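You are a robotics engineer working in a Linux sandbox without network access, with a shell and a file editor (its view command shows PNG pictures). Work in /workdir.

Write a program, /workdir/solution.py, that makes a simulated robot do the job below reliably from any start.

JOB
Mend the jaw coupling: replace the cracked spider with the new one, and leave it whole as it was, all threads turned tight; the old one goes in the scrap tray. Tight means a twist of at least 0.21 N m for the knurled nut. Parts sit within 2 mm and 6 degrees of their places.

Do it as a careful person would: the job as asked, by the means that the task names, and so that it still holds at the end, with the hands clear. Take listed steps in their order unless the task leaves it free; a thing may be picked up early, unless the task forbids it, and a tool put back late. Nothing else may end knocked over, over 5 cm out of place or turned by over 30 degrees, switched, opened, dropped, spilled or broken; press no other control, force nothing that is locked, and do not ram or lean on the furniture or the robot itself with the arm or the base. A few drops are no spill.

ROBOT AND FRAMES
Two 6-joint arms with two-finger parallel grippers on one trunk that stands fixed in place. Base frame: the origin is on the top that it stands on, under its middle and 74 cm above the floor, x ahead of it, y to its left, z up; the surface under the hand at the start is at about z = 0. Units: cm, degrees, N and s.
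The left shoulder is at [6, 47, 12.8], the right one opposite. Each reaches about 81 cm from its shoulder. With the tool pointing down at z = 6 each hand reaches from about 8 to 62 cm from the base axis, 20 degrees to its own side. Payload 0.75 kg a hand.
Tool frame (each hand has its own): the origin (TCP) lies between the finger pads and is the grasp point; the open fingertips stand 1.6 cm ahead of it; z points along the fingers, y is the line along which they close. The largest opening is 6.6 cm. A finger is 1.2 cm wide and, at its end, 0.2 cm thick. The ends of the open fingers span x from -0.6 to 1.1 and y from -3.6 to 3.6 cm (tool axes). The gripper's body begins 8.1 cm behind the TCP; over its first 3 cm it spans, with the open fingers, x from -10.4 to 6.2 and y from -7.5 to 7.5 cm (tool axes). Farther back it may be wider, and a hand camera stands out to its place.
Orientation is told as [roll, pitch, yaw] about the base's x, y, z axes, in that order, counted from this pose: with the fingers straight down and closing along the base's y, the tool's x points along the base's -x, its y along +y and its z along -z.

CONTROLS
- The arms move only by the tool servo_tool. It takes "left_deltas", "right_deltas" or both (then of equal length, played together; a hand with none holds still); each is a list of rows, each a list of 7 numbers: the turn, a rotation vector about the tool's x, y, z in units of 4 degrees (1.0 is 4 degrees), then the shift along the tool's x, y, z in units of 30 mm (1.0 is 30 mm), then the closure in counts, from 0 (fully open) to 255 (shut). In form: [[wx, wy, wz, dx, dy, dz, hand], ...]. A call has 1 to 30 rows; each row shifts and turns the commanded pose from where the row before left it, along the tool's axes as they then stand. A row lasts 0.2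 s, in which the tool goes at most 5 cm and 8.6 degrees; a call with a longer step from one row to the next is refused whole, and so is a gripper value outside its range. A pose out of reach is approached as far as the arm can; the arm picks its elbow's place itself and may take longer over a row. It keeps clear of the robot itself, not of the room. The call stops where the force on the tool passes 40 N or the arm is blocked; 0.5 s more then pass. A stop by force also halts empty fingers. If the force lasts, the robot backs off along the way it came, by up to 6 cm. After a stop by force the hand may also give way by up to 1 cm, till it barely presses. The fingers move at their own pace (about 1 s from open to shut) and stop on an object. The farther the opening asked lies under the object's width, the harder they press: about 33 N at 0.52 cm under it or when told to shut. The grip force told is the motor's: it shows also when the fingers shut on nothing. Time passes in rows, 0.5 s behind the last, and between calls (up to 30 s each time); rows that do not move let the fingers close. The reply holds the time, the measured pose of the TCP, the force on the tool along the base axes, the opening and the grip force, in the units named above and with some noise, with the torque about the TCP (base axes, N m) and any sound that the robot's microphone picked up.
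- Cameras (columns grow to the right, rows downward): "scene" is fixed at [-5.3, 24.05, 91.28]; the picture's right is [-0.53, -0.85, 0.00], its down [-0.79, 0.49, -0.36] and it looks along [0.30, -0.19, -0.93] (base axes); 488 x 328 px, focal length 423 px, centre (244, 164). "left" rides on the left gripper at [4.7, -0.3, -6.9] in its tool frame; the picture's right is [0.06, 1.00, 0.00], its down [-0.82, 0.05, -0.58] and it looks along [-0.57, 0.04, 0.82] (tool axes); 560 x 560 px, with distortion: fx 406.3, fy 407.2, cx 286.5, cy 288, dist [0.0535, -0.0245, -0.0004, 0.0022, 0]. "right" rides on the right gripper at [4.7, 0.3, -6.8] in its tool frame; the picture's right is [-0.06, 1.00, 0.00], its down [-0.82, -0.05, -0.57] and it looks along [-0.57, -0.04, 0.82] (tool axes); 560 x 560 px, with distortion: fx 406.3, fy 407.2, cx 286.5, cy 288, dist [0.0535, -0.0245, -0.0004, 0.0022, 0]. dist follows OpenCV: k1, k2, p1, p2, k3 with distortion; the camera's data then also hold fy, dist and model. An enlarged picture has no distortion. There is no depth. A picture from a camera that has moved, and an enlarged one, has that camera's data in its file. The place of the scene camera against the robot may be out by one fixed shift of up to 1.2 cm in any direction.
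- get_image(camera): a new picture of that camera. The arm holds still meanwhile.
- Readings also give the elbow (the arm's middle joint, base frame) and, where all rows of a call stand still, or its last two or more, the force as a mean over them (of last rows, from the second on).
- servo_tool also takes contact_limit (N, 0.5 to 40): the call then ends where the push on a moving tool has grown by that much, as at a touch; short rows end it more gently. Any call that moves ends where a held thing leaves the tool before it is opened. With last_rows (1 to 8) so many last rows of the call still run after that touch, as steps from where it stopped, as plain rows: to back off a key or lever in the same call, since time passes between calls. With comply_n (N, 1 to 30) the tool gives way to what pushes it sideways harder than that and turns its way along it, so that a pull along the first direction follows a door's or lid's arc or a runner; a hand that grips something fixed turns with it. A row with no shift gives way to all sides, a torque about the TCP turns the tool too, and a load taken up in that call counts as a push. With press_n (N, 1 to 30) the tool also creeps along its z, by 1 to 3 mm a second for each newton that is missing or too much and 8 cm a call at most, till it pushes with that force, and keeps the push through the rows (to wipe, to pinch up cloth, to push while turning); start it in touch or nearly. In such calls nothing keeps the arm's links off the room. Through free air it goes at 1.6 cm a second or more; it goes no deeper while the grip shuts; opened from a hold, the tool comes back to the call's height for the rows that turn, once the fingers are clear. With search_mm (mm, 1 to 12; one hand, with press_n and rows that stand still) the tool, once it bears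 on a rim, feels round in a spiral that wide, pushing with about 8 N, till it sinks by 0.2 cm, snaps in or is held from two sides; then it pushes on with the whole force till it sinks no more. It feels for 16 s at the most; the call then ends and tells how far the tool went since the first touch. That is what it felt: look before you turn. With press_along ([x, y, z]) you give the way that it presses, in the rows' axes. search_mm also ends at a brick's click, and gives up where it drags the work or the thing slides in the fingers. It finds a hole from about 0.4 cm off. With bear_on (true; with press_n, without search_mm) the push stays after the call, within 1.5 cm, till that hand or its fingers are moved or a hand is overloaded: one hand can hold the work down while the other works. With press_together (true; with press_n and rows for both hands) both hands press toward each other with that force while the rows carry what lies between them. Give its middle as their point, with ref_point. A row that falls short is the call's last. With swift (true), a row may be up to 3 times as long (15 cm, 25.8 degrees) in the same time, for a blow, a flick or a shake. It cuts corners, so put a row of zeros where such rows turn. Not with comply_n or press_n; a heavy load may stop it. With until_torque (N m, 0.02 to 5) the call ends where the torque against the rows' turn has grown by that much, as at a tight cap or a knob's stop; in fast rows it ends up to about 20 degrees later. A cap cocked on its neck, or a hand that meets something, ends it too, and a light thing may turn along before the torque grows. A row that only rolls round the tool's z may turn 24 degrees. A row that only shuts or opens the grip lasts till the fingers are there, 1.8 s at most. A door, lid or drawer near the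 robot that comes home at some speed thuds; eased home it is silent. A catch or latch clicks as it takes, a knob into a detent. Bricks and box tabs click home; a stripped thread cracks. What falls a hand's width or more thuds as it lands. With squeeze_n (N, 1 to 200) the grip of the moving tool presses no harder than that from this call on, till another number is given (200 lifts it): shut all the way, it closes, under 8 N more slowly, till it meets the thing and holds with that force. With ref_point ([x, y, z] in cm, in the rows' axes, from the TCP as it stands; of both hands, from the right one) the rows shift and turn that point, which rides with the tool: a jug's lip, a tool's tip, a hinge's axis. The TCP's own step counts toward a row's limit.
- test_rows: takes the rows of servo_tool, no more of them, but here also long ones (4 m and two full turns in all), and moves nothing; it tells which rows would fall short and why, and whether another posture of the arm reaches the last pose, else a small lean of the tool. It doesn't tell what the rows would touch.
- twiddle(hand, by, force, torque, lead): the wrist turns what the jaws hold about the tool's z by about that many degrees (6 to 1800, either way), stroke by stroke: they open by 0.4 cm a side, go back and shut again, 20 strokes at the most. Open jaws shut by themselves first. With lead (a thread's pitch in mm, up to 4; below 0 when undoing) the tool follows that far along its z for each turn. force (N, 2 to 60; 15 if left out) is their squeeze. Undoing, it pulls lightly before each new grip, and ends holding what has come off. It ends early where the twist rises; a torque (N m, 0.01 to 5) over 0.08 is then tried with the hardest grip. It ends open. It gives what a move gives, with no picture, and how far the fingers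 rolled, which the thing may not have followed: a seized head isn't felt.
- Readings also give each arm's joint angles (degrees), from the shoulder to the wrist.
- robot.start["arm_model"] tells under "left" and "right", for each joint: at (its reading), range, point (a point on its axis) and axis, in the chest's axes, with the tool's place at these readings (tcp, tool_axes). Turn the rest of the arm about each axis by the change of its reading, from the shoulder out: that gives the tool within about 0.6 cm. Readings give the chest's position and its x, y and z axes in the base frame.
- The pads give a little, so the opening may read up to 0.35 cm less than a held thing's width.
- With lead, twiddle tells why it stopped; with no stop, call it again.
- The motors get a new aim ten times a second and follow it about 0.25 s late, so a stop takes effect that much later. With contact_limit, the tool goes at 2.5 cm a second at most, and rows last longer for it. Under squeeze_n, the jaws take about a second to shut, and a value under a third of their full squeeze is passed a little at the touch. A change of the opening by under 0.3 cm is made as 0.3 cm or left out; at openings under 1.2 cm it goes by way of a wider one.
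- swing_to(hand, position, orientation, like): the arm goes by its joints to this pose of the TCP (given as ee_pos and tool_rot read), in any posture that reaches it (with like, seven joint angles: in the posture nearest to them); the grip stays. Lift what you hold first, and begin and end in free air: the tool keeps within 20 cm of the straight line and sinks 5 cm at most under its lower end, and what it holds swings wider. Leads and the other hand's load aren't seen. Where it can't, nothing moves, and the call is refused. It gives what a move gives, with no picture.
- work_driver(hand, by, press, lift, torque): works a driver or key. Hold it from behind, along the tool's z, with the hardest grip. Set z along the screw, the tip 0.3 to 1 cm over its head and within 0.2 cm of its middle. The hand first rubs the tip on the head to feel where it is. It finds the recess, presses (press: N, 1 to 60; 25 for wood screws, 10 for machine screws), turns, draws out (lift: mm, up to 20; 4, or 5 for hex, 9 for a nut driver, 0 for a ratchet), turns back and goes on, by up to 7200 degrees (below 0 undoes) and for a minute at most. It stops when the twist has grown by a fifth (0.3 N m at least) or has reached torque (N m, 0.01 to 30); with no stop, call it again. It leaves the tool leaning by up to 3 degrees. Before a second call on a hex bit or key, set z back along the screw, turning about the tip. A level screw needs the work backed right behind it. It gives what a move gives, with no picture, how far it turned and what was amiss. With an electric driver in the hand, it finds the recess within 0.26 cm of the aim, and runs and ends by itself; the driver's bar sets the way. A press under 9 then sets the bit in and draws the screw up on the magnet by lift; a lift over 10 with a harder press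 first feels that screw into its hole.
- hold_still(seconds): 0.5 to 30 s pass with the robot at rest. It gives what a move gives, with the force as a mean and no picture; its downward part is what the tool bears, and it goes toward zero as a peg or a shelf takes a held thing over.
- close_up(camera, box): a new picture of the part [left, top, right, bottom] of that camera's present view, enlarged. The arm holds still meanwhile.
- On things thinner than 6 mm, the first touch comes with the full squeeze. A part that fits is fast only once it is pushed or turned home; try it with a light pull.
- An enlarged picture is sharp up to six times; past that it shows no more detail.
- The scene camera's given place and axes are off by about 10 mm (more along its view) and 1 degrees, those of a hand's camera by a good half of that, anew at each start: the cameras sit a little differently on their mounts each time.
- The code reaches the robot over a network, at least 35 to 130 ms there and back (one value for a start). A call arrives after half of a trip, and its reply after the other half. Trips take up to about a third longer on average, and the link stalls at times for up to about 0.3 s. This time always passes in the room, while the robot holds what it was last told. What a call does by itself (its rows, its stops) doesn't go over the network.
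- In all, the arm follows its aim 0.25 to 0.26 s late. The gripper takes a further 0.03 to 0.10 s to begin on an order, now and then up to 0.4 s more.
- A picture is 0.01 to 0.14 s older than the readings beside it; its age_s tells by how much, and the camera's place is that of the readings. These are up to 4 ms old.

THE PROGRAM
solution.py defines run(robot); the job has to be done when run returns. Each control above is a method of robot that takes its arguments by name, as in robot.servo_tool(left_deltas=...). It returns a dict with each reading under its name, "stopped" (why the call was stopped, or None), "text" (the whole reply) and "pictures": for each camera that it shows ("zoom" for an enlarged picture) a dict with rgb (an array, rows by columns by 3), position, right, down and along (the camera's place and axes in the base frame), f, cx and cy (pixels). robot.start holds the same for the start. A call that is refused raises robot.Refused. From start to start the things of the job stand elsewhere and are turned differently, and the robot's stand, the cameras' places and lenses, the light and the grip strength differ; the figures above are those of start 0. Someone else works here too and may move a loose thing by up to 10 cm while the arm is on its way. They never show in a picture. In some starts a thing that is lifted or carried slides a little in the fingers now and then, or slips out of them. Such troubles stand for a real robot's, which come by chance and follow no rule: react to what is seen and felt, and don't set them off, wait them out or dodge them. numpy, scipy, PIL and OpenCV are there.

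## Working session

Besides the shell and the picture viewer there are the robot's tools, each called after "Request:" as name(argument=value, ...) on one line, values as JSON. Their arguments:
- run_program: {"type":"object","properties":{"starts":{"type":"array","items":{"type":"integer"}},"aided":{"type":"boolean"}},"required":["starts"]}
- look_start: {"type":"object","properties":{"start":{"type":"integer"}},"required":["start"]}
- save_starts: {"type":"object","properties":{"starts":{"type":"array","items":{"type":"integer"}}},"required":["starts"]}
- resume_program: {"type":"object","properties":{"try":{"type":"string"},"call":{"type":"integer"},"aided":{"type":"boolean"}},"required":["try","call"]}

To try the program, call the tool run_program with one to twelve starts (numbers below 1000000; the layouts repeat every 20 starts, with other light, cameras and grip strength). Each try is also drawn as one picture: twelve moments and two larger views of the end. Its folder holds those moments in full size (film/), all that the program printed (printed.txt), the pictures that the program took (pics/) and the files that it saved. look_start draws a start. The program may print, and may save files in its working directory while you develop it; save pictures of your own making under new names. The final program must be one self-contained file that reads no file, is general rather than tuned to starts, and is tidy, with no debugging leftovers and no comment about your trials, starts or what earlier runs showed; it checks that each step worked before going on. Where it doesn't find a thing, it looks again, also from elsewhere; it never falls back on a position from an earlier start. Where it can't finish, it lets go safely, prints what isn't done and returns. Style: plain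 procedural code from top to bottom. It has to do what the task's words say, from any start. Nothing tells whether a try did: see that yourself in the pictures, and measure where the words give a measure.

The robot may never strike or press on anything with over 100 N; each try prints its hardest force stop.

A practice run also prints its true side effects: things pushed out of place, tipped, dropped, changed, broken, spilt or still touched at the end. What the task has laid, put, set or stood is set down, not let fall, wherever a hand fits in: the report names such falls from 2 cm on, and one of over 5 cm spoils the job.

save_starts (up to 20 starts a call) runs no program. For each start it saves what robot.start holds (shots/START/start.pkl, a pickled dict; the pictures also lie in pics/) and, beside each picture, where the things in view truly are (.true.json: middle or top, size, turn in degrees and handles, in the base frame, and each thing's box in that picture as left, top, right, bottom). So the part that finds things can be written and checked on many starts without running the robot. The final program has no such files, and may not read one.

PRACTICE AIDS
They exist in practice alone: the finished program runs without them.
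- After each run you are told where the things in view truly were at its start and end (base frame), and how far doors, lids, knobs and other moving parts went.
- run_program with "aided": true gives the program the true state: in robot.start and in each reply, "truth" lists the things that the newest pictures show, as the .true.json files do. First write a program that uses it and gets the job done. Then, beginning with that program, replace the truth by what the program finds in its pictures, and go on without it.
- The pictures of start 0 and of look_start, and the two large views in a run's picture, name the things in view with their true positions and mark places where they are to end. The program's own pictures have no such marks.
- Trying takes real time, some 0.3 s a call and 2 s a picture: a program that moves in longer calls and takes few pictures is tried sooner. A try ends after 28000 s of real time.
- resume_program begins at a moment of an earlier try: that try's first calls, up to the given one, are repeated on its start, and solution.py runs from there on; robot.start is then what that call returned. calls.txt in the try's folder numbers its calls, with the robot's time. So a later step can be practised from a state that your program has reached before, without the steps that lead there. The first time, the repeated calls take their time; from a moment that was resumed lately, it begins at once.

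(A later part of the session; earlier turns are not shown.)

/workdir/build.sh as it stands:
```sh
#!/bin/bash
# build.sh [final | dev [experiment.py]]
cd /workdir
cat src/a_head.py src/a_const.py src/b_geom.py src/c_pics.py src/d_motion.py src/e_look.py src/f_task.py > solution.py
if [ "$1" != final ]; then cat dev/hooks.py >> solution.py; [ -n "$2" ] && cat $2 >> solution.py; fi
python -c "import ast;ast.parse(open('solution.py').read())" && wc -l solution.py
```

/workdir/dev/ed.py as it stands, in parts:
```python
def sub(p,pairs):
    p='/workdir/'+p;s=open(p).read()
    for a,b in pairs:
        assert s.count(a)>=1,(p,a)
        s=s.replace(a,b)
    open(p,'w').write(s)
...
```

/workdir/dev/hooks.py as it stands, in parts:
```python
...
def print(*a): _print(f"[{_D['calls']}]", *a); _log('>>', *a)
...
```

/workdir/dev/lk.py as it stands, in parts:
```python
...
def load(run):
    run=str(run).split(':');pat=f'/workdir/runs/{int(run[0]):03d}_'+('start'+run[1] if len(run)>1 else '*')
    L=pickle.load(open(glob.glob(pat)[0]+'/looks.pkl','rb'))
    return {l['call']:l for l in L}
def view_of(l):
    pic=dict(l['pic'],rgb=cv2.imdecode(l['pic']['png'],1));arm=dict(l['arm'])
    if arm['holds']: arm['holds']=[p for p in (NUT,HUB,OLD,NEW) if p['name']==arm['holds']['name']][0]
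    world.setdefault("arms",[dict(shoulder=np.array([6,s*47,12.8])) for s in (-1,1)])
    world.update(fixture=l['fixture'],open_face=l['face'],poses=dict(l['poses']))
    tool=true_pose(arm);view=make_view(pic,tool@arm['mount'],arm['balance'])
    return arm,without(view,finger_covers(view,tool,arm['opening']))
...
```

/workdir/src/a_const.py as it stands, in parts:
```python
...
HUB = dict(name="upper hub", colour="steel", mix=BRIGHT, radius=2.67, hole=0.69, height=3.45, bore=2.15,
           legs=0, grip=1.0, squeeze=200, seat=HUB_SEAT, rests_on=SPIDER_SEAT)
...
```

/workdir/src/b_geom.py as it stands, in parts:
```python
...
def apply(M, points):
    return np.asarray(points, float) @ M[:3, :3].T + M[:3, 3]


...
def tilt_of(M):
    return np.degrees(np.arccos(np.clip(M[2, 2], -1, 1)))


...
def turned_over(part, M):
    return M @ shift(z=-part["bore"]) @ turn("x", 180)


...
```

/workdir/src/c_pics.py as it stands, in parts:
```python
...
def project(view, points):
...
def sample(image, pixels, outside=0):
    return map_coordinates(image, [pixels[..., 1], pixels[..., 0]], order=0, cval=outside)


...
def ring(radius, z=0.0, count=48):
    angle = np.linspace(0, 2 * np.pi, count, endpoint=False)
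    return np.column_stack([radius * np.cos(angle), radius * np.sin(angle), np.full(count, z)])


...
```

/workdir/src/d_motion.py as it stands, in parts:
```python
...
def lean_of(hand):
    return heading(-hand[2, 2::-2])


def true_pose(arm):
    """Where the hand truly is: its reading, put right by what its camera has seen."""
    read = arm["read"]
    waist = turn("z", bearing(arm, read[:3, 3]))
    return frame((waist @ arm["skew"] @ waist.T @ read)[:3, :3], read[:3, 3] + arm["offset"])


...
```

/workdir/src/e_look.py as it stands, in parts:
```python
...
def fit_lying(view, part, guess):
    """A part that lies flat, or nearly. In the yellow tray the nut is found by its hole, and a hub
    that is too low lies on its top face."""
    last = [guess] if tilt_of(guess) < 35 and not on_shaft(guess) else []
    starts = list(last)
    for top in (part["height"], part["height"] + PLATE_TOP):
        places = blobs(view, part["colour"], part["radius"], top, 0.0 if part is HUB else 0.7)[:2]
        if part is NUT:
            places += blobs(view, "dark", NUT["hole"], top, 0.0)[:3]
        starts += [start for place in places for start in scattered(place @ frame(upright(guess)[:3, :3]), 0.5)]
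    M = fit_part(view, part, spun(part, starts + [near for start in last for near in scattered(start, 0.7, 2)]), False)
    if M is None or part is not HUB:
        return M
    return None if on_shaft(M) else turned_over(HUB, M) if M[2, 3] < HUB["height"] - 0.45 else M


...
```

```bash
cd /workdir; sed -n 1,300p src/f_task.py
```

```text
# ---------------------------------------------------------------- choosing arm, place and turn

def by_nearness(point):
    return sorted(world["arms"], key=lambda arm: apart(arm["shoulder"], point))


def stretch(arm, point):
    """How far out a place is for an arm; the coupling counts for more, as it is high."""
    return apart(arm["shoulder"], point) - (0 if apart(point, at_coupling()) < 1.5 else 3.5)


def arm_for(source, target):
    """The arm that best reaches both places, or else the first."""
    best = min(world["arms"], key=lambda arm: max(stretch(arm, source), stretch(arm, target)))
    if max(stretch(best, source), stretch(best, target)) < 57.3:
        return best
    return by_nearness(source)[0]


def lean_for(arm, *places):
    """A far place is reached with the fingers leaning outward."""
    return float(np.clip(max(2.5 * (stretch(arm, place) - 50) * (stretch(arm, place) < 58) for place in places), 0, 18))


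def obstacles(part):
    """Points on the tops of everything that the hand must keep clear of."""
    fixture, rim = world["fixture"], box_points(*TRAY_HALF, TRAY_RIM)
    points = [world["tall"], apply(fixture, ring(0.5, STUD_TOP, 6)),
              apply(fixture, ring(2.9, world["open_face"] + 1.3, 24)),
              apply(fixture, box_points(BLOCK_HALF, BLOCK_HALF, BLOCK_TOP)),
              apply(fixture, box_points(PLATE_HALF, PLATE_HALF, PLATE_TOP)),
              apply(world["poses"]["tray"], rim[(np.abs(rim[:, :2]) == TRAY_HALF).any(1)])]
    points += [apply(shift(*foot[:2]), ring(radius, TALL)) for foot, radius in robot_feet()]
    for other in (NUT, HUB, OLD, NEW):
        if other is not part and other["name"] in world["poses"]:
            points.append(apply(world["poses"][other["name"]], ring(other["radius"], 0, 12)))
    return np.vstack(points)


def awkwardness(arm, part, hands):
    """For each of those poses of the hand: how near it comes to things, how far it turns and bends
    the wrist and how far it is out of reach."""
    tops, off_axis, costs = obstacles(part), apart(hands[0][:3, 3], at_coupling()), []
    if off_axis < BLOCK_HALF:
        out = apart(tops, at_coupling())
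        tops = tops[(out > 10) | (out < 0.6) & (off_axis > 1.2)]
    things = np.vstack([tops - [0, 0, depth] for depth in np.arange(0, TALL, 2.5)])
    things = things[(things[:, 2] > 0) & (apart(things, hands[0][:3, 3]) < 25)]
    for hand in hands:
        outside = np.abs(apply(inverse(hand), things)[:, None] - HAND_BOXES[:, 0]) - HAND_BOXES[:, 1]
        gaps = np.sqrt((np.maximum(outside, 0) ** 2).sum(2).min(0, initial=99))
        crowding = (2 * np.maximum(2.5 - gaps, 0) ** 2 + 80 * np.maximum(0.7 - gaps, 0)).sum()
        high = shift(z=3) @ hand
        swivel, bend, spin = np.abs(wrist_angles(arm, high))
        twist = max(spin, abs(wrap(yaw_of(hand) - bearing(arm, hand[:3, 3]))))
        strain = (twist / 60) ** 2 + 200 * (twist > 160) + (max(swivel - 60, 35 - bend, bend - 115, 0) / 2) ** 2
        costs.append(crowding + strain + 20 * apart(within_reach(arm, high)[:3, 3], high[:3, 3]))
    return np.array(costs)


def free_spot(part, arms):
    """A bare place near the coupling that those arms reach."""
    room = cv2.distanceTransform(np.uint8(world["free"]), cv2.DIST_L2, 5)
    things = obstacles(part)
    high = np.vstack([world["tall"], things[things[:, 2] == TALL]])
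    to_thing, to_high = [apart(CELLS[:, :, None], points).min(2) for points in (things, high)]
    to_fixture = apart(CELLS, at_coupling())
    shortfalls = [5.5 - room, 6.5 - to_thing, 11 - to_high, 14.5 - to_fixture]
    for arm in arms:
        out = apart(CELLS, arm["shoulder"])
        shortfalls += [out - (50 if len(arms) == 1 else 55), 28 - out, 3 * (out - 59)]
    cost = to_fixture + sum((np.maximum(shortfall, 0) * 2) ** 2 for shortfall in shortfalls)
    return CELLS.reshape(-1, 3)[cost.argmin()]


# ---------------------------------------------------------------- picking up and setting down

def grasp_pose(part, M, yaw, lean):
    """The hand on a part, about at that yaw. A spider is taken by two opposite legs, and a part that
    has tumbled across its level diameter."""
    if tumbled(M):
        middle = apply(M, [0, 0, -part["bore"] / 2])
        middle[2] = max(middle[2], lowest(part, M) + 1.0)
        if 30 < tilt_of(M) < 150:
            yaw -= wrap(yaw - heading(M[:3, 2]), 180)
        return hand_pose(middle, yaw, lean) @ shift(-0.2, 0, -1.0)
    twist = yaw - heading(M[:3, 0])
    if part["legs"]:
        twist -= wrap(twist - 30, 60)
    return M @ hand_pose((0, 0, 0.009 * abs(lean) - part["grip"]), twist, lean) @ shift(-0.2, 0, -1.0)


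def excess_lean(in_hand):
    """How much farther than it can the hand would have to lean to have a part upright."""
    lean = lean_of(inverse(in_hand))
    return lean - np.clip(lean, *LEAN_LIMITS)


def grasp_options(arm, part, M, target):
    """Poses of the hand on a part and what speaks against each. The hand leans otherwise than usual
    only to keep clear of something or to turn a tumbled part upright."""
    yaws, usual = bearing(arm, M[:3, 3]) + np.arange(-180, 180, 15), lean_for(arm, M[:3, 3], target)
    if tumbled(M):
        hands = [grasp_pose(part, M, yaw, lean) for lean in (0, -20, LEAN_LIMITS[0], 30) for yaw in yaws]
        faults = [(max(abs(excess_lean(inverse(hand) @ M)) - 30, 0) / 10) ** 2 + (lean_of(hand) / 30) ** 2
                  + 100 * (M[:3, 2] @ hand[:3, 1]) ** 2 for hand in hands]
    else:
        leans = [usual] if on_shaft(M) else [usual, 22, 32, -20]
        hands = [grasp_pose(part, upright(M), yaw, lean) for lean in leans for yaw in yaws]
        faults = [(20 + abs(lean_of(hand)) / 5) * (abs(lean_of(hand) - usual) > 1) for hand in hands]
    return zip(awkwardness(arm, part, hands) + faults, hands)


def choose_grasp(part, M, target, so_far=None):
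    """The best arm and grasp. One like those that have just failed counts for less, the one chosen
    so far for more."""
    usual, options = arm_for(M[:3, 3], target), []
    for arm in [usual] if on_shaft(M) else world["arms"]:
        for cost, hand in grasp_options(arm, part, M, target):
            cost += 30 * (arm is not usual) + 30 * sum(angle_between(hand, tried) < 25 for tried in world["tried"])
            options.append((cost - 5 * (so_far is not None and angle_between(hand, so_far) < 12), arm, hand))
    return min(options, key=lambda option: option[0])[1:]


def guesses(part):
    """Where the part was last seen, the shaft if it was near, all that looks like it, and the tray."""
    last = world["poses"].get(part["name"])
    turned = np.eye(4) if last is None else frame(upright(last)[:3, :3])
    if last is not None:
        yield last if on_shaft(last) or tumbled(last) else shift(*last[:2, 3], min(last[2, 3], part["height"] + 1)) @ turned
        if apart(last[:3, 3], at_coupling()) < 8:
            yield shift(*at_coupling()[:2], part["seat"]) @ turned
    for number, view in enumerate(lookouts()):
        for M in blobs(beside_fixture(view, part), part["colour"], part["radius"], part["height"], part["height"])[:2]:
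            yield M @ turned
        if number == 0:
            yield shift(*world["poses"]["tray"][:2, 3], TRAY_RIM + 3) @ turned


def hover_over(part, target):
    """Find a part and stop over it, turned to take it, with the arm that suits the way to the target."""
    for guess in guesses(part):
        arm, hand = choose_grasp(part, guess, target)
        for looks in range(4):
            back = 3.5 if on_shaft(guess) else 6.5
            if apart(guess[:3, 3], at_coupling()) < 9 and not on_shaft(guess):
                back = max(back, (hand[2, 3] - STUD_TOP - 3.4) / hand[2, 2])
            try:
                travel(use(arm), hand @ shift(z=-back))
            except Mishap:
                world["tried"].append(hand)
                break
            arm["lean"], guess = lean_of(hand), see_part(arm, part, guess)
            if guess is None:
                break
            better_arm, better = choose_grasp(part, guess, target, hand)
            if looks == 3 or better_arm is arm and angle_between(better, hand) < 12 and apart(better[:3, 3], hand[:3, 3]) < 2:
                return arm, guess
            arm, hand = better_arm, better
    raise Unfinished(f"the {part['name']} is nowhere to be seen")


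def pick_up(arm, part, M):
    yaw = yaw_of(true_pose(arm))
    for above in (part["radius"] + 0.8 if tumbled(M) else part["grip"] + 1.4, 0, 0, 0):
        goal = shift(z=above) @ grasp_pose(part, M, yaw, arm["lean"])
        if above == 0 and true_pose(arm)[2, 3] > goal[2, 3] + 1:
            settle(arm, shift(z=true_pose(arm)[2, 3] - goal[2, 3]) @ goal, 0.15)
            if not climb(arm, goal[:3, 3], step=0.7):
                raise Mishap(f"the fingers met something beside the {part['name']}")
        settle(arm, goal, 0.2 if above else 0.1)
        if above == 0 and tumbled(M):
            break
        seen = see_part(arm, part, M)
        if seen is None or apart(seen[:3, 3], M[:3, 3]) > 1.5 or seen[:3, 2] @ M[:3, 2] < 0.9:
            raise Mishap(f"the {part['name']} is no longer where it was")
        M = seen
        error = difference(true_pose(arm), grasp_pose(part, M, yaw, arm["lean"]))
        if above == 0 and np.linalg.norm(error[3:] * [1, 1, 0.6]) < 0.15:
            break
    grip(arm, part, 1.3 if tumbled(M) else 0.45)
    if part["legs"] and not tumbled(M):
        M = M @ turn("z", 60 * round((yaw_of(true_pose(arm)) + 90 - heading(M[:3, 0])) / 60))
    arm["holds"], arm["in_hand"] = part, inverse(true_pose(arm)) @ M
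    arm["in_hand"][1, 3] = 0
    if not on_shaft(M):
        move(arm, shift(z=4) @ true_pose(arm), pace=1.0)
    elif not lift_to(arm, STUD_TOP + 0.8 + M[2, 3] - lowest(part, M)):
        let_go(arm)
        raise Mishap(f"the {part['name']} does not come off")


def grip(arm, part, short_by=0.45):
    set_opening(arm, 0, part["squeeze"])
    if not -short_by - 0.1 * part["legs"] < arm["opening"] - 2 * part["radius"] < 0.25:
        raise Mishap(f"the fingers did not close properly on the {part['name']}")


def lift_to(arm, top):
    """Draw the held part up the shaft till its top is that high."""
    return climb(arm, true_pose(arm)[:3, 3] + [0, 0, top - held_pose(arm)[2, 3]], give=1.6, slack=0.1)


def let_go(arm):
    """Open the fingers and draw them up out of the way. A part that only leans comes to lie flat."""
    part, arm["holds"] = arm["holds"], None
    if part:
        M = held_pose(arm)
        world["poses"][part["name"]] = M if tilt_of(M) > 65 else upright(M)
    set_opening(arm, WIDE_OPEN)
    if true_pose(arm)[2, 3] < 15:
        move(arm, shift(z=3) @ true_pose(arm), pace=1.0)


def holding_at(arm, point, yaw):
    """The pose of the hand that has the held part at a point, with that yaw of its own, and as
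    upright as the hand can lean."""
    hand = turn("z", yaw) @ frame(arm["in_hand"][:3, :3].T) @ turn("y", excess_lean(arm["in_hand"]))
    return shift(*(point - apply(hand, arm["in_hand"][:3, 3]))) @ hand


def set_down(arm, place, floor=0.0):
    """Lower the held part till it stands, and let go. Tells whether the place was free."""
    part, yaws = arm["holds"], np.arange(0, 360, 15)
    attitude = holding_at(arm, np.zeros(3), 0) @ arm["in_hand"]
    rest = np.r_[place[:2], floor - lowest(part, attitude)]
    yaw = yaws[awkwardness(arm, part, [holding_at(arm, rest, yaw) for yaw in yaws]).argmin()]
    travel(arm, holding_at(arm, rest + [0, 0, 4], yaw))
    if not tumbled(attitude):
        see_in_hand(arm)
    settle(arm, holding_at(arm, rest + [0, 0, 3.5], yaw), 0.2)
    if climb(arm, holding_at(arm, rest + [0, 0, 0.7], yaw)[:3, 3], slack=0.1):
        climb(arm, holding_at(arm, rest - [0, 0, 0.8], yaw)[:3, 3], give=0.35, step=0.25, slack=1.0)
    if held_pose(arm)[2, 3] > rest[2] + 1.1:
        move(arm, shift(z=4) @ true_pose(arm))
        return False
    let_go(arm)
    return True


def put_aside(arm, arms):
    """Set the held part down on the bare table, in reach of those arms."""
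    for _ in range(4):
        spot = free_spot(arm["holds"], arms)
        if set_down(arm, spot):
            return
        world["free"] &= apart(CELLS, spot) > 3
    raise Unfinished(f"there is no free place for the {arm['holds']['name']}")


def put_in_tray(arm):
    for _ in range(5):
        tray = world["poses"]["tray"]
        yaw = bearing(arm, tray[:3, 3])
        travel(arm, hand_pose(apply(shift(*tray[:2, 3]) @ turn("z", yaw), [-5, 0, 14]), yaw))
        seen, _ = see_tray(see_in_hand(arm), tray)
        if seen is None:
            break
        world["poses"]["tray"] = seen
        if stretch(arm, seen[:3, 3]) > 57.3:
            return put_aside(arm, world["arms"])
        if apart(seen[:3, 3], tray[:3, 3]) < 2.5 and set_down(arm, seen[:3, 3], TRAY_FLOOR):
            return
    put_aside(arm, [arm])
    find_tray()


def measure_at_shaft(arm):
    """Where the held part is against the fixture, from one picture that shows both."""
    view, part = see_in_hand(arm), arm["holds"]
    anchor(arm, without(view, [silhouette(view, held_pose(arm), part["radius"] + 0.1, part["height"])]),
           world["open_face"])
    return held_pose(arm)


def centre_over_stud(arm, point, yaw):
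    """Bring the held part to a point over the stud, looking until it is there."""
    for _ in range(4):
        settle(arm, holding_at(arm, point, yaw))
        held = measure_at_shaft(arm)
        if apart(held[:3, 3], point) < 0.1 and tilt_of(held) < 1.0:
            return


def put_on_shaft(arm):
    """Slide the held part down the shaft, turning it a little where its jaws or legs do not mesh."""
    part = arm["holds"]
    axis = at_coupling()
    seat_yaw = world["slot_yaw"] if part["legs"] else heading(world["fixture"][:3, 0])
    period, twists, meshes_at = {
        NUT["name"]: (10, [], NUT_SEAT + THREAD_LENGTH),
        HUB["name"]: (120, sorted(range(-60, 61, 5), key=abs), SPIDER_SEAT + HUB["height"]),
    }.get(part["name"], (60, sorted(range(-28, 33, 4), key=abs), JAW_TOP + NEW["height"]))
    clear, entry = STUD_TOP + part["height"] + 0.8, STUD_TOP + part["bore"] + 0.4
    yaw = min(seat_yaw + np.arange(0, 360, period),
              key=lambda yaw: abs(wrap(yaw_of(holding_at(arm, axis, yaw)) - bearing(arm, axis))))

    def lower_to(top, aside, yaw, **options):
        return climb(arm, holding_at(arm, axis + aside + [0, 0, top], yaw)[:3, 3], **options)
```

```bash
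cd /workdir; sed -n 300,600p src/f_task.py; cat dev/hooks.py
```

```text
        return climb(arm, holding_at(arm, axis + aside + [0, 0, top], yaw)[:3, 3], **options)

    travel(arm, holding_at(arm, axis + [0, 0, clear + 0.7], yaw))
    measure_at_shaft(arm)
    settle(arm, holding_at(arm, axis + [0, 0, clear], yaw), 0.15)
    for aside in np.vstack([np.zeros((2, 3)), ring(0.13, 0, 5), ring(0.26, 0, 7)]):
        centre_over_stud(arm, axis + aside + [0, 0, entry], yaw)
        lower_to(max(entry - 1.4, meshes_at), aside, yaw, give=0.9, step=0.35)
        if measure_at_shaft(arm)[2, 3] < entry - 0.8:
            break
        lift_to(arm, entry)
    else:
        lift_to(arm, clear)
        put_aside(arm, [arm])
        raise Mishap(f"the {part['name']} does not go over the stud")
    for twist in twists:
        lower_to(min(meshes_at + 0.35, held_pose(arm)[2, 3]), np.zeros(3), yaw, give=1.2, slack=0.06)
        held = measure_at_shaft(arm)
        nudge(arm, difference(true_pose(arm), holding_at(arm, held[:3, 3], yaw + twist)))
        lower_to(part["seat"] - 0.4, np.zeros(3), yaw + twist, give=0.7, step=0.4, slack=0.08)
        if measure_at_shaft(arm)[2, 3] < part["seat"] + 0.45:
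            break
        lift_to(arm, meshes_at + 0.3)
    else:
        lower_to(meshes_at - 0.5, np.zeros(3), yaw, step=0.3, slack=0.08)
    let_go(arm)


def carry(arm, part, M, target, deliver):
    """Pick a part up and deliver it. If the arm cannot reach the target, or holds the part in an
    awkward way, it goes by way of the table."""
    world["tried"].append(true_pose(arm))
    pick_up(arm, part, M)
    world["tried"].clear()
    if stretch(arm, target) > 57.3:
        put_aside(arm, world["arms"])
    elif tumbled(M) or not -1 < arm["lean"] < 20:
        put_aside(arm, [arm])
    else:
        deliver(arm)


def free_hands():
    for arm in world["arms"]:
        if arm["holds"]:
            put_aside(arm, [arm])
        elif arm["closure"] or true_pose(arm)[2, 3] < 15:
            let_go(arm)


# ---------------------------------------------------------------- the nut

def roll(arm, angle, pace=20.0, **options):
    """Turn the wrist alone, counterclockwise as seen from above."""
    count = int(np.ceil(abs(angle) / pace)) + 1
    return send(arm, [np.array([0, 0, -angle / count / 4, 0, 0, 0])] * count, **options)


def twist_of(arm):
    return wrap(yaw_of(true_pose(arm)) - bearing(arm, arm["read"][:3, 3]))


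def wind_back(arm, twist):
    """Open the fingers round the nut, raise them off the hub and turn the wrist to that twist."""
    set_opening(arm, 2 * NUT["radius"] + 1.8)
    rise = NUT_SEAT + 1.4 - true_pose(arm)[2, 3]
    if rise > 0:
        nudge(arm, np.array([0, 0, 0, 0, 0, rise]))
    for _ in range(3):
        if not roll(arm, twist - twist_of(arm))["stopped"]:
            return
    raise Mishap("the wrist cannot turn round the nut")


def grip_nut(arm, twist):
    """Shut the fingers on the nut, on its axis, with the wrist at that twist. Gives the nut's height."""
    axis, yaw = at_coupling(), bearing(arm, at_coupling()) + twist
    height = world["poses"][NUT["name"]][2, 3]
    from_above = true_pose(arm)[2, 3] > height + 1.9
    if from_above:
        settle(arm, hand_pose(axis + [0, 0, height + 2.4], yaw), 0.15)
    else:
        wind_back(arm, twist)
    M = see_part(arm, NUT, world["poses"][NUT["name"]])
    if M is None or not on_shaft(M):
        raise Mishap("the nut is not on the stud")
    level = max(M[2, 3] + 0.6, NUT_SEAT + 0.8)
    if from_above:
        settle(arm, hand_pose(axis + [0, 0, height + 2.0], yaw), 0.15)
        if not climb(arm, axis + [0, 0, level + 0.2]):
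            raise Mishap("the fingers met something beside the nut")
    settle(arm, hand_pose(axis + [0, 0, level], yaw), 0.1)
    grip(arm, NUT)
    return M[2, 3]


def unscrew(arm):
    for _ in range(12):
        height = grip_nut(arm, -150)
        roll(arm, 300, pace=15)
        if height > NUT_SEAT + THREAD_LENGTH - 0.06:
            break
    wind_back(arm, 0)
    let_go(arm)


def run_down(arm):
    """Turn the nut down its thread, slowly near the end. Tells whether it has come to its seat."""
    for stroke in range(14):
        height = grip_nut(arm, 150)
        near = height < NUT_SEAT + 0.2
        if stroke >= 4 and height > NUT_SEAT + THREAD_LENGTH - 0.1:
            return False
        if height > NUT_SEAT + THREAD_LENGTH - 0.15:
            nudge(arm, np.array([0, 0, 0, 0, 0, -0.15]))
        if roll(arm, -300, pace=5 if near else 12, until_torque=0.12)["stopped"] and near:
            return True
    return False


def feel_twist(arm):
    """Turn the wrist clockwise by a little. Gives the torque against it."""
    reply = send(arm, [np.array([0, 0, 0.35, 0, 0, 0]), np.zeros(6), np.zeros(6)])
    return -np.dot(reply[arm["side"] + "_torque"], arm["read"][:3, 2])


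def tighten(arm):
    """Twist the seated nut with the hardest grip. Gives the most it took, less the wrist's friction."""
    wind_back(arm, 68)
    friction = np.mean([feel_twist(arm) for _ in range(4)][1:])
    grip_nut(arm, 60)
    felt, most, opening = [0.0], 0.0, arm["opening"]
    for _ in range(40):
        felt.append(feel_twist(arm) - friction)
        most = max(most, np.mean(felt[-2:]))
        slipping = arm["opening"] < opening - 0.14 or most > TIGHT and np.mean(felt[-2:]) < most - 0.1
        if most > TIGHTEN_TO or slipping:
            break
    wind_back(arm, 0)
    return most


# ---------------------------------------------------------------- the steps of the job
# Each step looks first. It tells that it is done, or else does a round of work and is called again.

def get_ready():
    for arm in world["arms"]:
        if "mount" not in arm:
            calibrate_camera(arm)
    find_fixture()
    survey()
    for part in (NUT, HUB, OLD):
        world["poses"][part["name"]] = world["fixture"] @ shift(z=part["seat"])
    world["slot_yaw"] = heading(world["fixture"][:3, 0])
    return True


def take_off(part):
    world["open_face"] = part["rests_on"]
    arm, M = hover_over(part, at_coupling())
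    if min(apart(M[:3, 3], place) for place in (at_coupling(), world["poses"]["tray"][:3, 3])) > 9:
        return True
    if part is NUT and on_shaft(M):
        unscrew(arm)
        arm, M = hover_over(part, at_coupling())
    carry(arm, part, M, at_coupling(), lambda arm: put_aside(arm, [arm]))
    return False


def scrap_old_spider():
    arm, M = hover_over(OLD, world["poses"]["tray"][:3, 3])
    around = apply(M, ring(3.5, -OLD["height"]))
    if M[2, 3] < TRAY_RIM and not tumbled(M) and share(look(arm), "brass", around) > 0.55:
        return True
    if on_shaft(M) and M[2, 3] < JAW_TOP + 1.0:
        world["slot_yaw"] += 30 * round((heading(M[:3, 0]) - world["slot_yaw"]) / 30)
    carry(arm, OLD, M, world["poses"]["tray"][:3, 3], put_in_tray)
    return False


def put_on(part):
    world["open_face"] = part["rests_on"]
    arm, M = hover_over(part, at_coupling())
    if on_shaft(M) and M[2, 3] < part["seat"] + 0.25 and not tumbled(M):
        return True
    carry(arm, part, M, at_coupling(), put_on_shaft)
    return False


def fasten_nut():
    """A nut that drops on to the hub before it is turned has not taken the thread: it is upside down."""
    world["open_face"] = NUT["rests_on"]
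    arm, M = hover_over(NUT, at_coupling())
    if not on_shaft(M) or M[2, 3] > NUT_SEAT + THREAD_LENGTH + 0.3 or tilt_of(M) > 6:
        world.pop("twist", None)
        carry(arm, NUT, M, at_coupling(), put_on_shaft)
    elif M[2, 3] < NUT_SEAT + 0.3 and "twist" not in world:
        world["poses"][NUT["name"]] = turned_over(NUT, M)
    elif M[2, 3] < NUT_SEAT + 0.2 and world["twist"] > TIGHT + 0.04:
        return True
    else:
        world["twist"] = 0.0
        if run_down(arm):
            world["twist"] = tighten(arm)
        else:
            unscrew(arm)
            del world["twist"]
            arm, M = hover_over(NUT, at_coupling())
            carry(arm, NUT, M, at_coupling(), put_on_shaft)
    return False


def clear_hands():
    use(None)
    return True


STEPS = [("find the coupling, the tray and the new spider", get_ready),
         ("take off the nut", lambda: take_off(NUT)),
         ("take off the upper hub", lambda: take_off(HUB)),
         ("put the cracked spider in the scrap tray", scrap_old_spider),
         ("put in the new spider", lambda: put_on(NEW)),
         ("put back the upper hub", lambda: put_on(HUB)),
         ("put back the nut and turn it tight", fasten_nut),
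         ("make sure that the cracked spider lies in the tray", scrap_old_spider),
         ("draw the hands clear", clear_hands)]


def see_through(step, rounds=12):
    for _ in range(rounds):
        try:
            if "free" in world:
                free_hands()
            if step():
                return
        except Mishap as mishap:
            print(f"Trying again: {mishap}.")
    raise Unfinished("it did not work in many tries")


def give_up():
    """Set down what is held and draw the hands back, as far as that can be done."""
    for action in (free_hands, free_hands, clear_hands):
        try:
            action()
        except (Mishap, Unfinished, world["robot"].Refused) as trouble:
            print(f"While letting go: {trouble}.")


def run(robot):
    world.clear()
    world.update(robot=robot, poses={}, open_face=HUB_SEAT, tall=np.zeros((0, 3)), tried=[])
    world["arms"] = [make_arm("right"), make_arm("left")]
    for number, (_, step) in enumerate(STEPS):
        try:
            see_through(step)
        except (Unfinished, robot.Refused) as trouble:
            print(f"Stopped: {trouble}. Not done: " + "; ".join(words for words, _ in STEPS[number:]) + ".")
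            give_up()
            return
    print(f"The coupling is mended. The nut took a twist of {world['twist']:.2f} N m.")


# ======== DEV HOOKS
import pickle as _pk, traceback as _tb, time as _time
np.set_printoptions(suppress=True, linewidth=200)
_D = dict(n=0, t=0, looks=[], truth=None, depth=0, calls=0)
def _f(M):
    if M is None: return 'None'
    return f"{M[:3,3].round(2)} yaw {heading(M[:3,0]):.1f} tilt {tilt_of(M):.1f}"
_print = print
def _log(*a):
    with open('log.txt', 'a') as f: _print(f"[{_D['calls']} {_D['t']:.0f}s]" + ' ' * _D['depth'], *a, file=f)
def print(*a): _print(f"[{_D['calls']}]", *a); _log('>>', *a)
def _truth(name):
    key = {'nut': 'knurled nut', 'upper hub': 'upper coupling hub', 'tray': 'scrap tray'}.get(name, name)
    for t in _D['truth'] or []:
        if t['name'] == key: return f"TRUE {t['centre']} {t['yaw']} {t['tilt']}"
    return ''
class _Robot:
    def __init__(s, r): s.r = r; s.start = r.start; s.Refused = r.Refused
    def __getattr__(s, k):
        def call(**kw):
            fake = False
            if k == 'servo_tool' and _D.get('drop') is not None:
                key = [x for x in kw if x.endswith('_deltas')][0]; rows = kw[key]
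                if _D['drop'] < len(rows):
                    i = _D['drop']; _D['drop'] = None; fake = True
                    kw[key] = rows[:i] + [r[:6] + [0] for r in (rows + [[0.0] * 7] * 2)[i:i + 2]] + [[0.0] * 6 + [0]] * 2 + [[0.0] * 6 + [255]] * 8
                else: _D['drop'] -= len(rows)
            rep = getattr(s.r, k)(**kw); _D['calls'] += 1
            if fake: rep = dict(rep, stopped='left the tool (dev drop)')
            if _D['calls'] > _D.get('max_calls', 2200): raise KeyError('too many calls')
            _D['t'] = rep.get('time', _D['t'])
            if rep.get('pictures'):
                _D['truth'] = rep.get('truth'); _D['pic'] = list(rep['pictures'].values())[0]
            extra = [l for l in rep['text'].split('\n') if not l.startswith(('left_', 'right_', 'time', 'chest', 'left joints', 'right joints'))]
            if k not in ('get_image', 'close_up') and (rep.get('stopped') or k != 'servo_tool' or 'reach' in rep['text'] or 'eard' in rep['text'] or 'ound' in rep['text']):
                _log('!!', k, rep.get('stopped'), extra)
            _D['rep'] = rep
            return rep
        return call
def _wrap(name, before=None, after=None):
    fn = globals()[name]
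    def w(*a, **k):
        c0 = _D['calls']
        if before: _log(name, before(*a, **k)); _D['depth'] += 1
        try: r = fn(*a, **k)
        finally:
            if before: _D['depth'] -= 1
        if after:
            s = after(r, _D['calls'] - c0, *a, **k)
            if s is not None: _log(name, '->', s)
        return r
    globals()[name] = w
def _look_after(v, n, arm):
    p = {k: x for k, x in _D['pic'].items() if k != 'rgb'}
    p['png'] = cv2.imencode('.png', _D['pic']['rgb'])[1]
    _D['looks'].append(dict(call=_D['calls'], pic=p, arm={k: (x.copy() if hasattr(x, 'copy') else x) for k, x in arm.items()}, truth=_D['truth'],
                            face=world.get('open_face'), fixture=world.get('fixture'), poses=dict(world['poses'])))
_wrap('look', after=_look_after)
_q = []
_fit0 = fit
def fit(*a, **k):
    r = _fit0(*a, **k); _q.append(r[1]); return r
def _qs():
    s = f"q {max(_q):.2f}/{len(_q)}" if _q else ''; _q.clear(); return s
def _err(arm, goal):
    e = difference(true_pose(arm), goal); return f"{e[3:].round(2)} {np.degrees(e[:3]).round(1)}"
_wrap('calibrate_camera', after=lambda r, n, arm: (arm['side'], _qs(), difference(arm['given_mount'], arm['mount']).round(3).tolist()))
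_wrap('fit_fixture', after=lambda r, n, v, s, face, d: f"{_qs()} " + ('None' if r is None else f"{_f(r @ shift(z=12.6))}"))
_wrap('meet_fixture', before=lambda arm, g: (arm['side'], _f(g)), after=lambda r, n, arm, g: (r, arm['offset'].round(2).tolist(), np.degrees(difference(np.eye(4), arm['skew'])[:3]).round(1).tolist()))
_see0 = see_part
def see_part(arm, part, guess):
    n = len(_D['looks']); M = _see0(arm, part, guess); _D['looks'][n].update(part=part['name'], guess=guess, result=M); return M
_wrap('see_part', after=lambda r, n, arm, part, g: f"{part['name']} {_qs()} {_f(r)} {_truth(part['name'])}")
_wrap('see_in_hand', after=lambda r, n, arm: f"{_qs()} op {arm['opening']} {arm['in_hand'][:3,3].round(2)} at {_f(held_pose(arm))} {_truth(arm['holds']['name'])}")
_wrap('see_tray', after=lambda r, n, v, g: f"{_f(r[0])} {r[1]:.2f} {_truth('tray')}")
_wrap('settle', after=lambda r, n, arm, goal, *a, **k: f"n={n} {_err(arm, goal)}")
_wrap('climb', after=lambda r, n, arm, h, **k: f"{r} n={n} to {h.round(2)} at {true_pose(arm)[:3,3].round(2)}" + (f" part {_f(held_pose(arm))}" if arm['holds'] else ''))
_wrap('survey', after=lambda r, n: ({k: _f(M) for k, M in world['poses'].items()}, len(world['tall'])))
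_wrap('free_spot', after=lambda r, n, *a: r)
_wrap('roll', after=lambda r, n, arm, angle, *a, **k: f"{angle:.0f} q6 {arm['joints'][6]} op {arm['opening']} T {r[arm['side'] + '_torque']} F {r[arm['side'] + '_ft_force']} at {true_pose(arm)[:3,3].round(2)}" if arm['closure'] == 255 else None)
_wrap('hover_over', before=lambda part, t: part['name'], after=lambda r, n, part, t: f"{r[0]['side']} yaw {yaw_of(true_pose(r[0])):.0f} lean {r[0]['lean']:.0f}")
_wrap('pick_up', before=lambda arm, part, M: part['name'], after=lambda r, n, arm, *a: f"opening {arm['opening']}")
for _n in ('put_in_tray', 'unscrew'): _wrap(_n, before=lambda arm: arm['side'])
_wrap('measure_at_shaft', after=lambda r, n, arm: f"{(r[:3,3]-world['fixture'][:3,3]).round(2)} yaw {heading(r[:3,0]):.1f} tilt {tilt_of(r):.1f} op {arm['opening']}")
_wrap('match_shape', after=lambda r, n, v, part, place, floor: f"{_f(r[0])} toward {heading(r[0][:3,2]):.0f} q {r[1]:.2f} floor {floor}")
_wrap('let_go', before=lambda arm: _f(held_pose(arm)) + f" lean {lean_of(true_pose(arm)):.0f}" if arm['holds'] else '')
_wrap('set_down', before=lambda arm, p, *a: p.round(1))
def _ckpt(*a, **k):
    _pk.dump({k: x for k, x in world.items() if k != 'robot'}, open(f"ckpt_{_D['calls']}.pkl", 'wb')); return 'CKPT'
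for _n in ('take_off', 'put_on', 'put_on_shaft', 'run_down', 'tighten'): _wrap(_n, before=_ckpt)
_wrap('feel_twist', after=lambda r, n, arm: f"{r:.2f} op {arm['opening']}")
_wrap('grip_nut', after=lambda r, n, arm, *a, **k: f"{r:.2f} op {arm['opening']}")
_V = True
_run0 = run
def _restore(robot, path):
    world.clear(); world.update(_pk.load(open(path, 'rb'))); world['robot'] = robot
    for arm in world['arms']:
        if arm['holds']: arm['holds'] = [p for p in (NUT, HUB, OLD, NEW) if p['name'] == arm['holds']['name']][0]
def run(robot):
    robot = _Robot(robot)
    try: (globals().get('_experiment') or _run0)(robot)
    except Exception as e: _log(_tb.format_exc()); print('CRASH', repr(e)[:200])
    finally:
        _pk.dump(_D['looks'], open('looks.pkl', 'wb')); _ckpt(); _log('end; cpu', round(_time.process_time()))
def _resume(robot, run, ckpt, call=None):
    import glob
    d = glob.glob(f'/workdir/runs/{run:03d}_*')[0]
    _restore(robot, f'{d}/ckpt_{ckpt}.pkl'); _D['calls'] = call or ckpt
    robot.start = dict(robot.start); robot.start.setdefault('chest position', [0, 0, 12.8])
    if call:
        l = [l for l in _pk.load(open(d + '/looks.pkl', 'rb')) if l['call'] == call][0]
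        arm = [a for a in world['arms'] if a['side'] == l['arm']['side']][0]
        arm.update(l['arm']); world.update(poses=l['poses'], open_face=l['face'])
        if arm['holds']: arm['holds'] = [p for p in (NUT, HUB, OLD, NEW) if p['name'] == arm['holds']['name']][0]
        return arm
```

```bash
cd /workdir; cat dev/ed.py; cat dev/tsee.py; cat dev/xdrop.py; ls runs | tail -30; df -h /workdir | tail -1
```

```text
def sub(p,pairs):
    p='/workdir/'+p;s=open(p).read()
    for a,b in pairs:
        assert s.count(a)>=1,(p,a)
        s=s.replace(a,b)
    open(p,'w').write(s)
def cut(p,a,b,new):
    p='/workdir/'+p;s=open(p).read();i=s.index(a);j=s.index(b,i) if b else len(s)
    open(p,'w').write(s[:i]+new+s[j:])
"""tsee.py RUN:START call.. : rerun see_part on saved looks"""
exec(open('/workdir/dev/lk.py').read().split("if __name__")[0])
import os,re
ims=[]
for a in sys.argv[1:]:
    r,s,cs=a.split(':');L=load(r+':'+s);d=glob.glob(f'/workdir/runs/{int(r):03d}_start{s}')[0]
    w=pickle.load(open(sorted(glob.glob(d+'/ckpt_*.pkl'),key=os.path.getmtime)[-1],'rb'));world.update(w)
    for c in cs.split(','):
        l=L[int(c)];arm,v=view_of(l);part=[p for p in (NUT,HUB,OLD,NEW) if p['name']==l['part']][0]
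        look=lambda arm:v
        t0=time.time();M=see_part(arm,part,l['guess'])
        key={'nut':'knurled nut','upper hub':'upper coupling hub'}.get(part['name'],part['name']);t=[(t['centre'],t['tilt']) for t in l['truth'] or [] if t['name']==key]
        print(r,s,c,fmt(M),'| was',fmt(l['result']),t,f'{time.time()-t0:.1f}s')
        im=img(v)
        if M is not None:
            for p in convex_pieces(part): cv2.polylines(im,[cv2.convexHull(project(v,apply(M,p)).round().astype(np.int32))],True,(0,255,0),1)
        cv2.putText(im,f'{s}:{c}',(5,550),0,1.2,(255,0,255),2);ims.append(im)
show(ims,6,230)
import random
def _true(part):
    key = {'nut': 'knurled nut', 'upper hub': 'upper coupling hub'}.get(part['name'], part['name'])
    for t in _D['truth'] or []:
        if t['name'] == key: return t
def _drop(arm, part, rnd):
    a = rnd.uniform(100, 280) if arm['side'] == 'right' else rnd.uniform(80, 260)
    out = apply(turn('z', a), [1, 0, 0]); top = STUD_TOP + part['height'] + 0.8
    yaw = heading(held_pose(arm)[:3, 0]) + wrap(bearing(arm, at_coupling()) - yaw_of(true_pose(arm)))
    travel(arm, holding_at(arm, at_coupling() + [0, 0, top + 0.5] + rnd.uniform(0, 2.5) * out, yaw))
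    _D['drop'] = rnd.choice([1, 2, 2, 3, 3, 4] if part is not HUB else [1, 3, 4, 4, 5])
    try: move(arm, shift(*(15 * out)) @ true_pose(arm))
    except Mishap: pass
    _D['drop'] = None
    free_hands(); world['robot'].hold_still(seconds=3); go_home(arm); look_at_scene(); t = _true(part)
    if t and t['centre'][2] < -1: print('LOST', part['name']); world['poses'].pop(part['name']); return False
    t = t or dict(centre=None, tilt=None)
    _log('DROP', part['name'], t); return t
def _recover(part, t0):
    c0 = _D['calls']; note = ''
    for n in range(8):
        try:
            free_hands()
            arm, M = hover_over(part, at_coupling()); t = _true(part)
            if part is NUT and t and t['tilt'] > 160 and not tumbled(M) and M[2, 3] < 1.7 and apart(M[:3, 3], at_coupling()) > 11:
                world['poses']['nut'] = turned_over(NUT, M); note += ' flip'; continue
            if not tumbled(M) and min(apart(M[:3, 3], at_coupling()), apart(M[:3, 3], world['poses']['tray'][:3, 3])) > 9 and stretch(arm, at_coupling()) < 57.3 and -1 < arm['lean'] < 20:
                if t0: print(part['name'], t0['centre'], t0['tilt'], '-> tilt', t and t['tilt'], 'rounds', n, note, 'from call', c0)
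                return arm, M
            carry(arm, part, M, at_coupling(), lambda arm: put_aside(arm, [arm]))
        except Mishap as m: _log('mishap', m); note += ' M'
        except Unfinished as m: note += str(m); break
    print('FAILED', part['name'], t0 and (t0['centre'], t0['tilt']), note, 'from call', c0)
    world['poses'].pop(part['name'], None); return None, None
def _experiment(robot):
    _D['max_calls'] = 1500
    rnd = random.Random(SEED + int(abs(robot.start['left_ee_pos'][0] * 1000 + robot.start['right_ee_pos'][1] * 77777)))
    world.clear(); world.update(robot=robot, poses={}, open_face=HUB_SEAT, tall=np.zeros((0, 3)), tried=[]); world['arms'] = [make_arm('right'), make_arm('left')]
    get_ready()
    for part, n in ((NUT, 3), (NEW, 3), (HUB, 2)):
        if part is not NEW: see_through(lambda: take_off(part))
        t = None
        for i in range(n + 1):
            arm, M = _recover(part, t)
            if arm is None or i == n: break
            try:
                pick_up(arm, part, M); t = _drop(arm, part, rnd)
            except Mishap as m: _log('mishap', m); t = None; continue
            if not t: break
SEED = 2
021_start0
021_start1
021_start10
021_start17
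021_start2
021_start3
021_start4
021_start5
021_start6
021_start7
021_start8
021_start9
022_start0
022_start1
022_start10
022_start3
022_start4
022_start6
022_start7
022_start9
023_start0
023_start10
023_start12
023_start17
023_start2
023_start3
023_start5
023_start7
023_start8
023_start9
/dev/vda        252G  6.1G   76G   8% /
```

```bash
cd /workdir; cat dev/lk.py; cat > dev/thub.py <<'E'
exec(open('/workdir/dev/lk.py').read().split("if __name__")[0])
import os
rows=[]
for d in sorted(glob.glob('/workdir/runs/0*_start*')):
    r=int(d.split('/')[-1][:3]); s=d.split('start')[1]
    if r<17 or not os.path.exists(d+'/looks.pkl'): continue
    try: L=load(f'{r}:{s}')
    except Exception as e: continue
    for c,l in L.items():
        if l.get('part')!='upper hub' or l.get('result') is None or l['fixture'] is None: continue
        M=l['result']; t=[t for t in l['truth'] or [] if t['name']=='upper coupling hub']
        if not t or 8<t[0]['tilt']<172 or t[0]['centre'][2]>3: continue
        if 12<tilt_of(M)<168: continue
        arm,v=view_of(l)
        F=turned_over(HUB,M) if M[2,2]<0 else M
        px=project(v,apply(F,ring(1.9,0,72))); ok=sample(v['blind'],px,1)==0
        b=sample(v['hsv'][...,2],px)[ok]
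        rows.append((r,int(s),c,t[0]['tilt'],F[2,3],lean_of(true_pose(arm)),true_pose(arm)[2,3],b.std()/b.mean() if len(b)>10 else -1,(b.max()-b.min())/b.mean() if len(b)>10 else -1))
R=np.array(rows);np.set_printoptions(suppress=True,precision=2,linewidth=200,threshold=100000)
up=R[R[:,3]<90];dn=R[R[:,3]>90]
print(len(up),np.percentile(up[:,4],[0,1,5,50,95,100]),np.percentile(up[:,7],[0,50,90,95,99,100]))
print(up[np.argsort(up[:,4])[:10]]);print(up[np.argsort(-up[:,7])[:10]]);print(dn)
E
python dev/thub.py
```

```text
"""helpers for offline work on looks.pkl"""
import pickle,time,sys
for f in ('a_head','a_const','b_geom','c_pics','d_motion','e_look','f_task'): exec(open(f'/workdir/src/{f}.py').read())
np.set_printoptions(suppress=True,linewidth=200)
import glob
def load(run):
    run=str(run).split(':');pat=f'/workdir/runs/{int(run[0]):03d}_'+('start'+run[1] if len(run)>1 else '*')
    L=pickle.load(open(glob.glob(pat)[0]+'/looks.pkl','rb'))
    return {l['call']:l for l in L}
def view_of(l):
    pic=dict(l['pic'],rgb=cv2.imdecode(l['pic']['png'],1));arm=dict(l['arm'])
    if arm['holds']: arm['holds']=[p for p in (NUT,HUB,OLD,NEW) if p['name']==arm['holds']['name']][0]
    world.setdefault("arms",[dict(shoulder=np.array([6,s*47,12.8])) for s in (-1,1)])
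    world.update(fixture=l['fixture'],open_face=l['face'],poses=dict(l['poses']))
    tool=true_pose(arm);view=make_view(pic,tool@arm['mount'],arm['balance'])
    return arm,without(view,finger_covers(view,tool,arm['opening']))
def img(view,gamma=0.8): return (np.clip(view['channels'][...,:3],0,1)**gamma*255).astype(np.uint8).copy()
def draw(view,M,outline_from,im=None,col=(255,0,255)):
    if im is None: im=img(view)
    o=outline_from(apply(inverse(M),view['camera'][:3,3]));uv=project(view,apply(M,o[:,:3]))
    for p,b in zip(uv,sample(view['blind'],uv,1)):
        if not b: cv2.circle(im,tuple(int(round(x)) for x in p),1,col,-1)
    return im
def show(ims,cols,size):
    ims=[cv2.resize(i,(size,size*i.shape[0]//i.shape[1]),interpolation=cv2.INTER_AREA if size<i.shape[1] else cv2.INTER_CUBIC) for i in ims]
    H=max(i.shape[0] for i in ims);ims=[np.vstack([i,np.zeros((H-i.shape[0],size,3),np.uint8)]) for i in ims]
    while len(ims)%cols: ims.append(ims[0]*0)
    cv2.imwrite('/workdir/pics/t.png',np.vstack([np.hstack(ims[i:i+cols]) for i in range(0,len(ims),cols)])[...,::-1])
def fmt(M): return 'None' if M is None else f"{M[:3,3].round(2)} yaw {heading(M[:3,0]):.1f} tilt {tilt_of(M):.1f}"
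if __name__=='__main__':
    L=load(sys.argv[1]);ims=[]
    for c in sys.argv[4:]:
        im=img(view_of(L[int(c)])[1]);cv2.putText(im,c,(5,25),0,0.9,(255,0,255),2);ims.append(im)
    show(ims,int(sys.argv[2]),int(sys.argv[3]))
128 [2.19 3.25 3.32 3.46 3.86 3.9 ] [0.01 0.06 0.14 0.15 0.19 0.19]
[[ 23.     9.   747.     0.     2.19 -40.38   8.16   0.01   0.04]
 [ 19.    34.   389.     0.     3.23   5.92  10.62   0.03   0.12]
 [ 19.    34.   261.     0.     3.28   4.53   9.88   0.04   0.13]
 [ 19.    24.   251.     0.     3.28  -0.06   9.81   0.09   0.3 ]
 [ 19.    24.   371.     0.     3.29   0.91  10.11   0.08   0.29]
 [ 19.    34.   391.     0.     3.31   4.22   5.61   0.12   0.33]
 [ 22.     3.   444.     0.     3.31   6.67  11.17   0.04   0.14]
 [ 22.    10.   434.     0.     3.34   0.5    9.93   0.05   0.17]
 [ 22.     4.   513.     0.     3.34   1.29  11.01   0.01   0.06]
 [ 19.    39.   380.     0.     3.34  -1.1    5.69   0.13   0.39]]
[[ 19.    39.   388.     0.     3.39  -0.68   3.31   0.19   0.61]
 [ 19.    39.   393.     0.     3.41   0.82   3.37   0.19   0.61]
 [ 19.    39.   390.     0.     3.38  -0.07   3.39   0.19   0.6 ]
 [ 22.     6.   502.     0.     3.52   0.56   3.51   0.19   0.63]
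 [ 22.     6.   500.     0.     3.53   0.46   3.52   0.19   0.64]
 [ 22.     6.   495.     0.     3.53  -0.95   5.68   0.16   0.52]
 [ 23.     5.   496.     0.     3.46   3.81   3.49   0.16   0.58]
 [ 19.    29.   373.     0.     3.49  -0.4    3.54   0.15   0.54]
 [ 19.    39.   360.     0.     3.39  -0.43   3.33   0.15   0.46]
 [ 19.    39.   355.     0.     3.36  -0.85   3.32   0.15   0.47]]
[[ 22.     6.   358.   180.     2.17   1.02  10.08   0.17   0.66]
 [ 22.     6.   361.   180.     2.17 -39.96   8.33   0.18   0.78]
 [ 22.     6.   364.   180.     2.18 -40.32   5.2    0.17   0.8 ]
 [ 22.     6.   426.   180.     2.13   0.32  11.24   0.23   0.77]
 [ 22.     6.   429.   180.     2.08 -39.95   8.55   0.16   0.64]
 [ 22.     6.   433.   180.     2.11 -40.16   5.17   0.17   0.79]
 [ 23.     5.   517.   180.     2.16   1.02  10.76   0.19   0.69]
 [ 23.     5.   520.   180.     1.51 -39.48   7.05   0.2    0.68]
 [ 23.     5.   524.   180.     1.5  -39.62   4.47   0.17   0.82]
 [ 23.     9.   644.   180.     2.35   0.62  11.52   0.09   0.37]
 [ 23.     9.   647.   180.     2.11 -39.64   7.25   0.16   0.61]
 [ 23.     9.   651.   180.     2.07 -39.55   7.39   0.14   0.53]
 [ 23.     9.   655.   180.     2.1  -40.02   5.11   0.15   0.68]
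 [ 23.     9.   787.   180.     2.19   0.66  10.72   0.13   0.5 ]
 [ 23.     9.   790.   180.     2.2   30.8    8.22   0.25   0.77]
 [ 23.     9.   793.   180.     2.26  30.7    5.51   0.25   0.77]]
```

```bash
cd /workdir; python - <<'E'
exec(open('dev/ed.py').read())
sub('src/e_look.py',[('''M[2, 3] < HUB["height"] - 0.45 else M''','''M[2, 3] < (HUB["height"] + HUB["bore"]) / 2 else M''')])
E
./build.sh dev
```

```text
1726 solution.py
```

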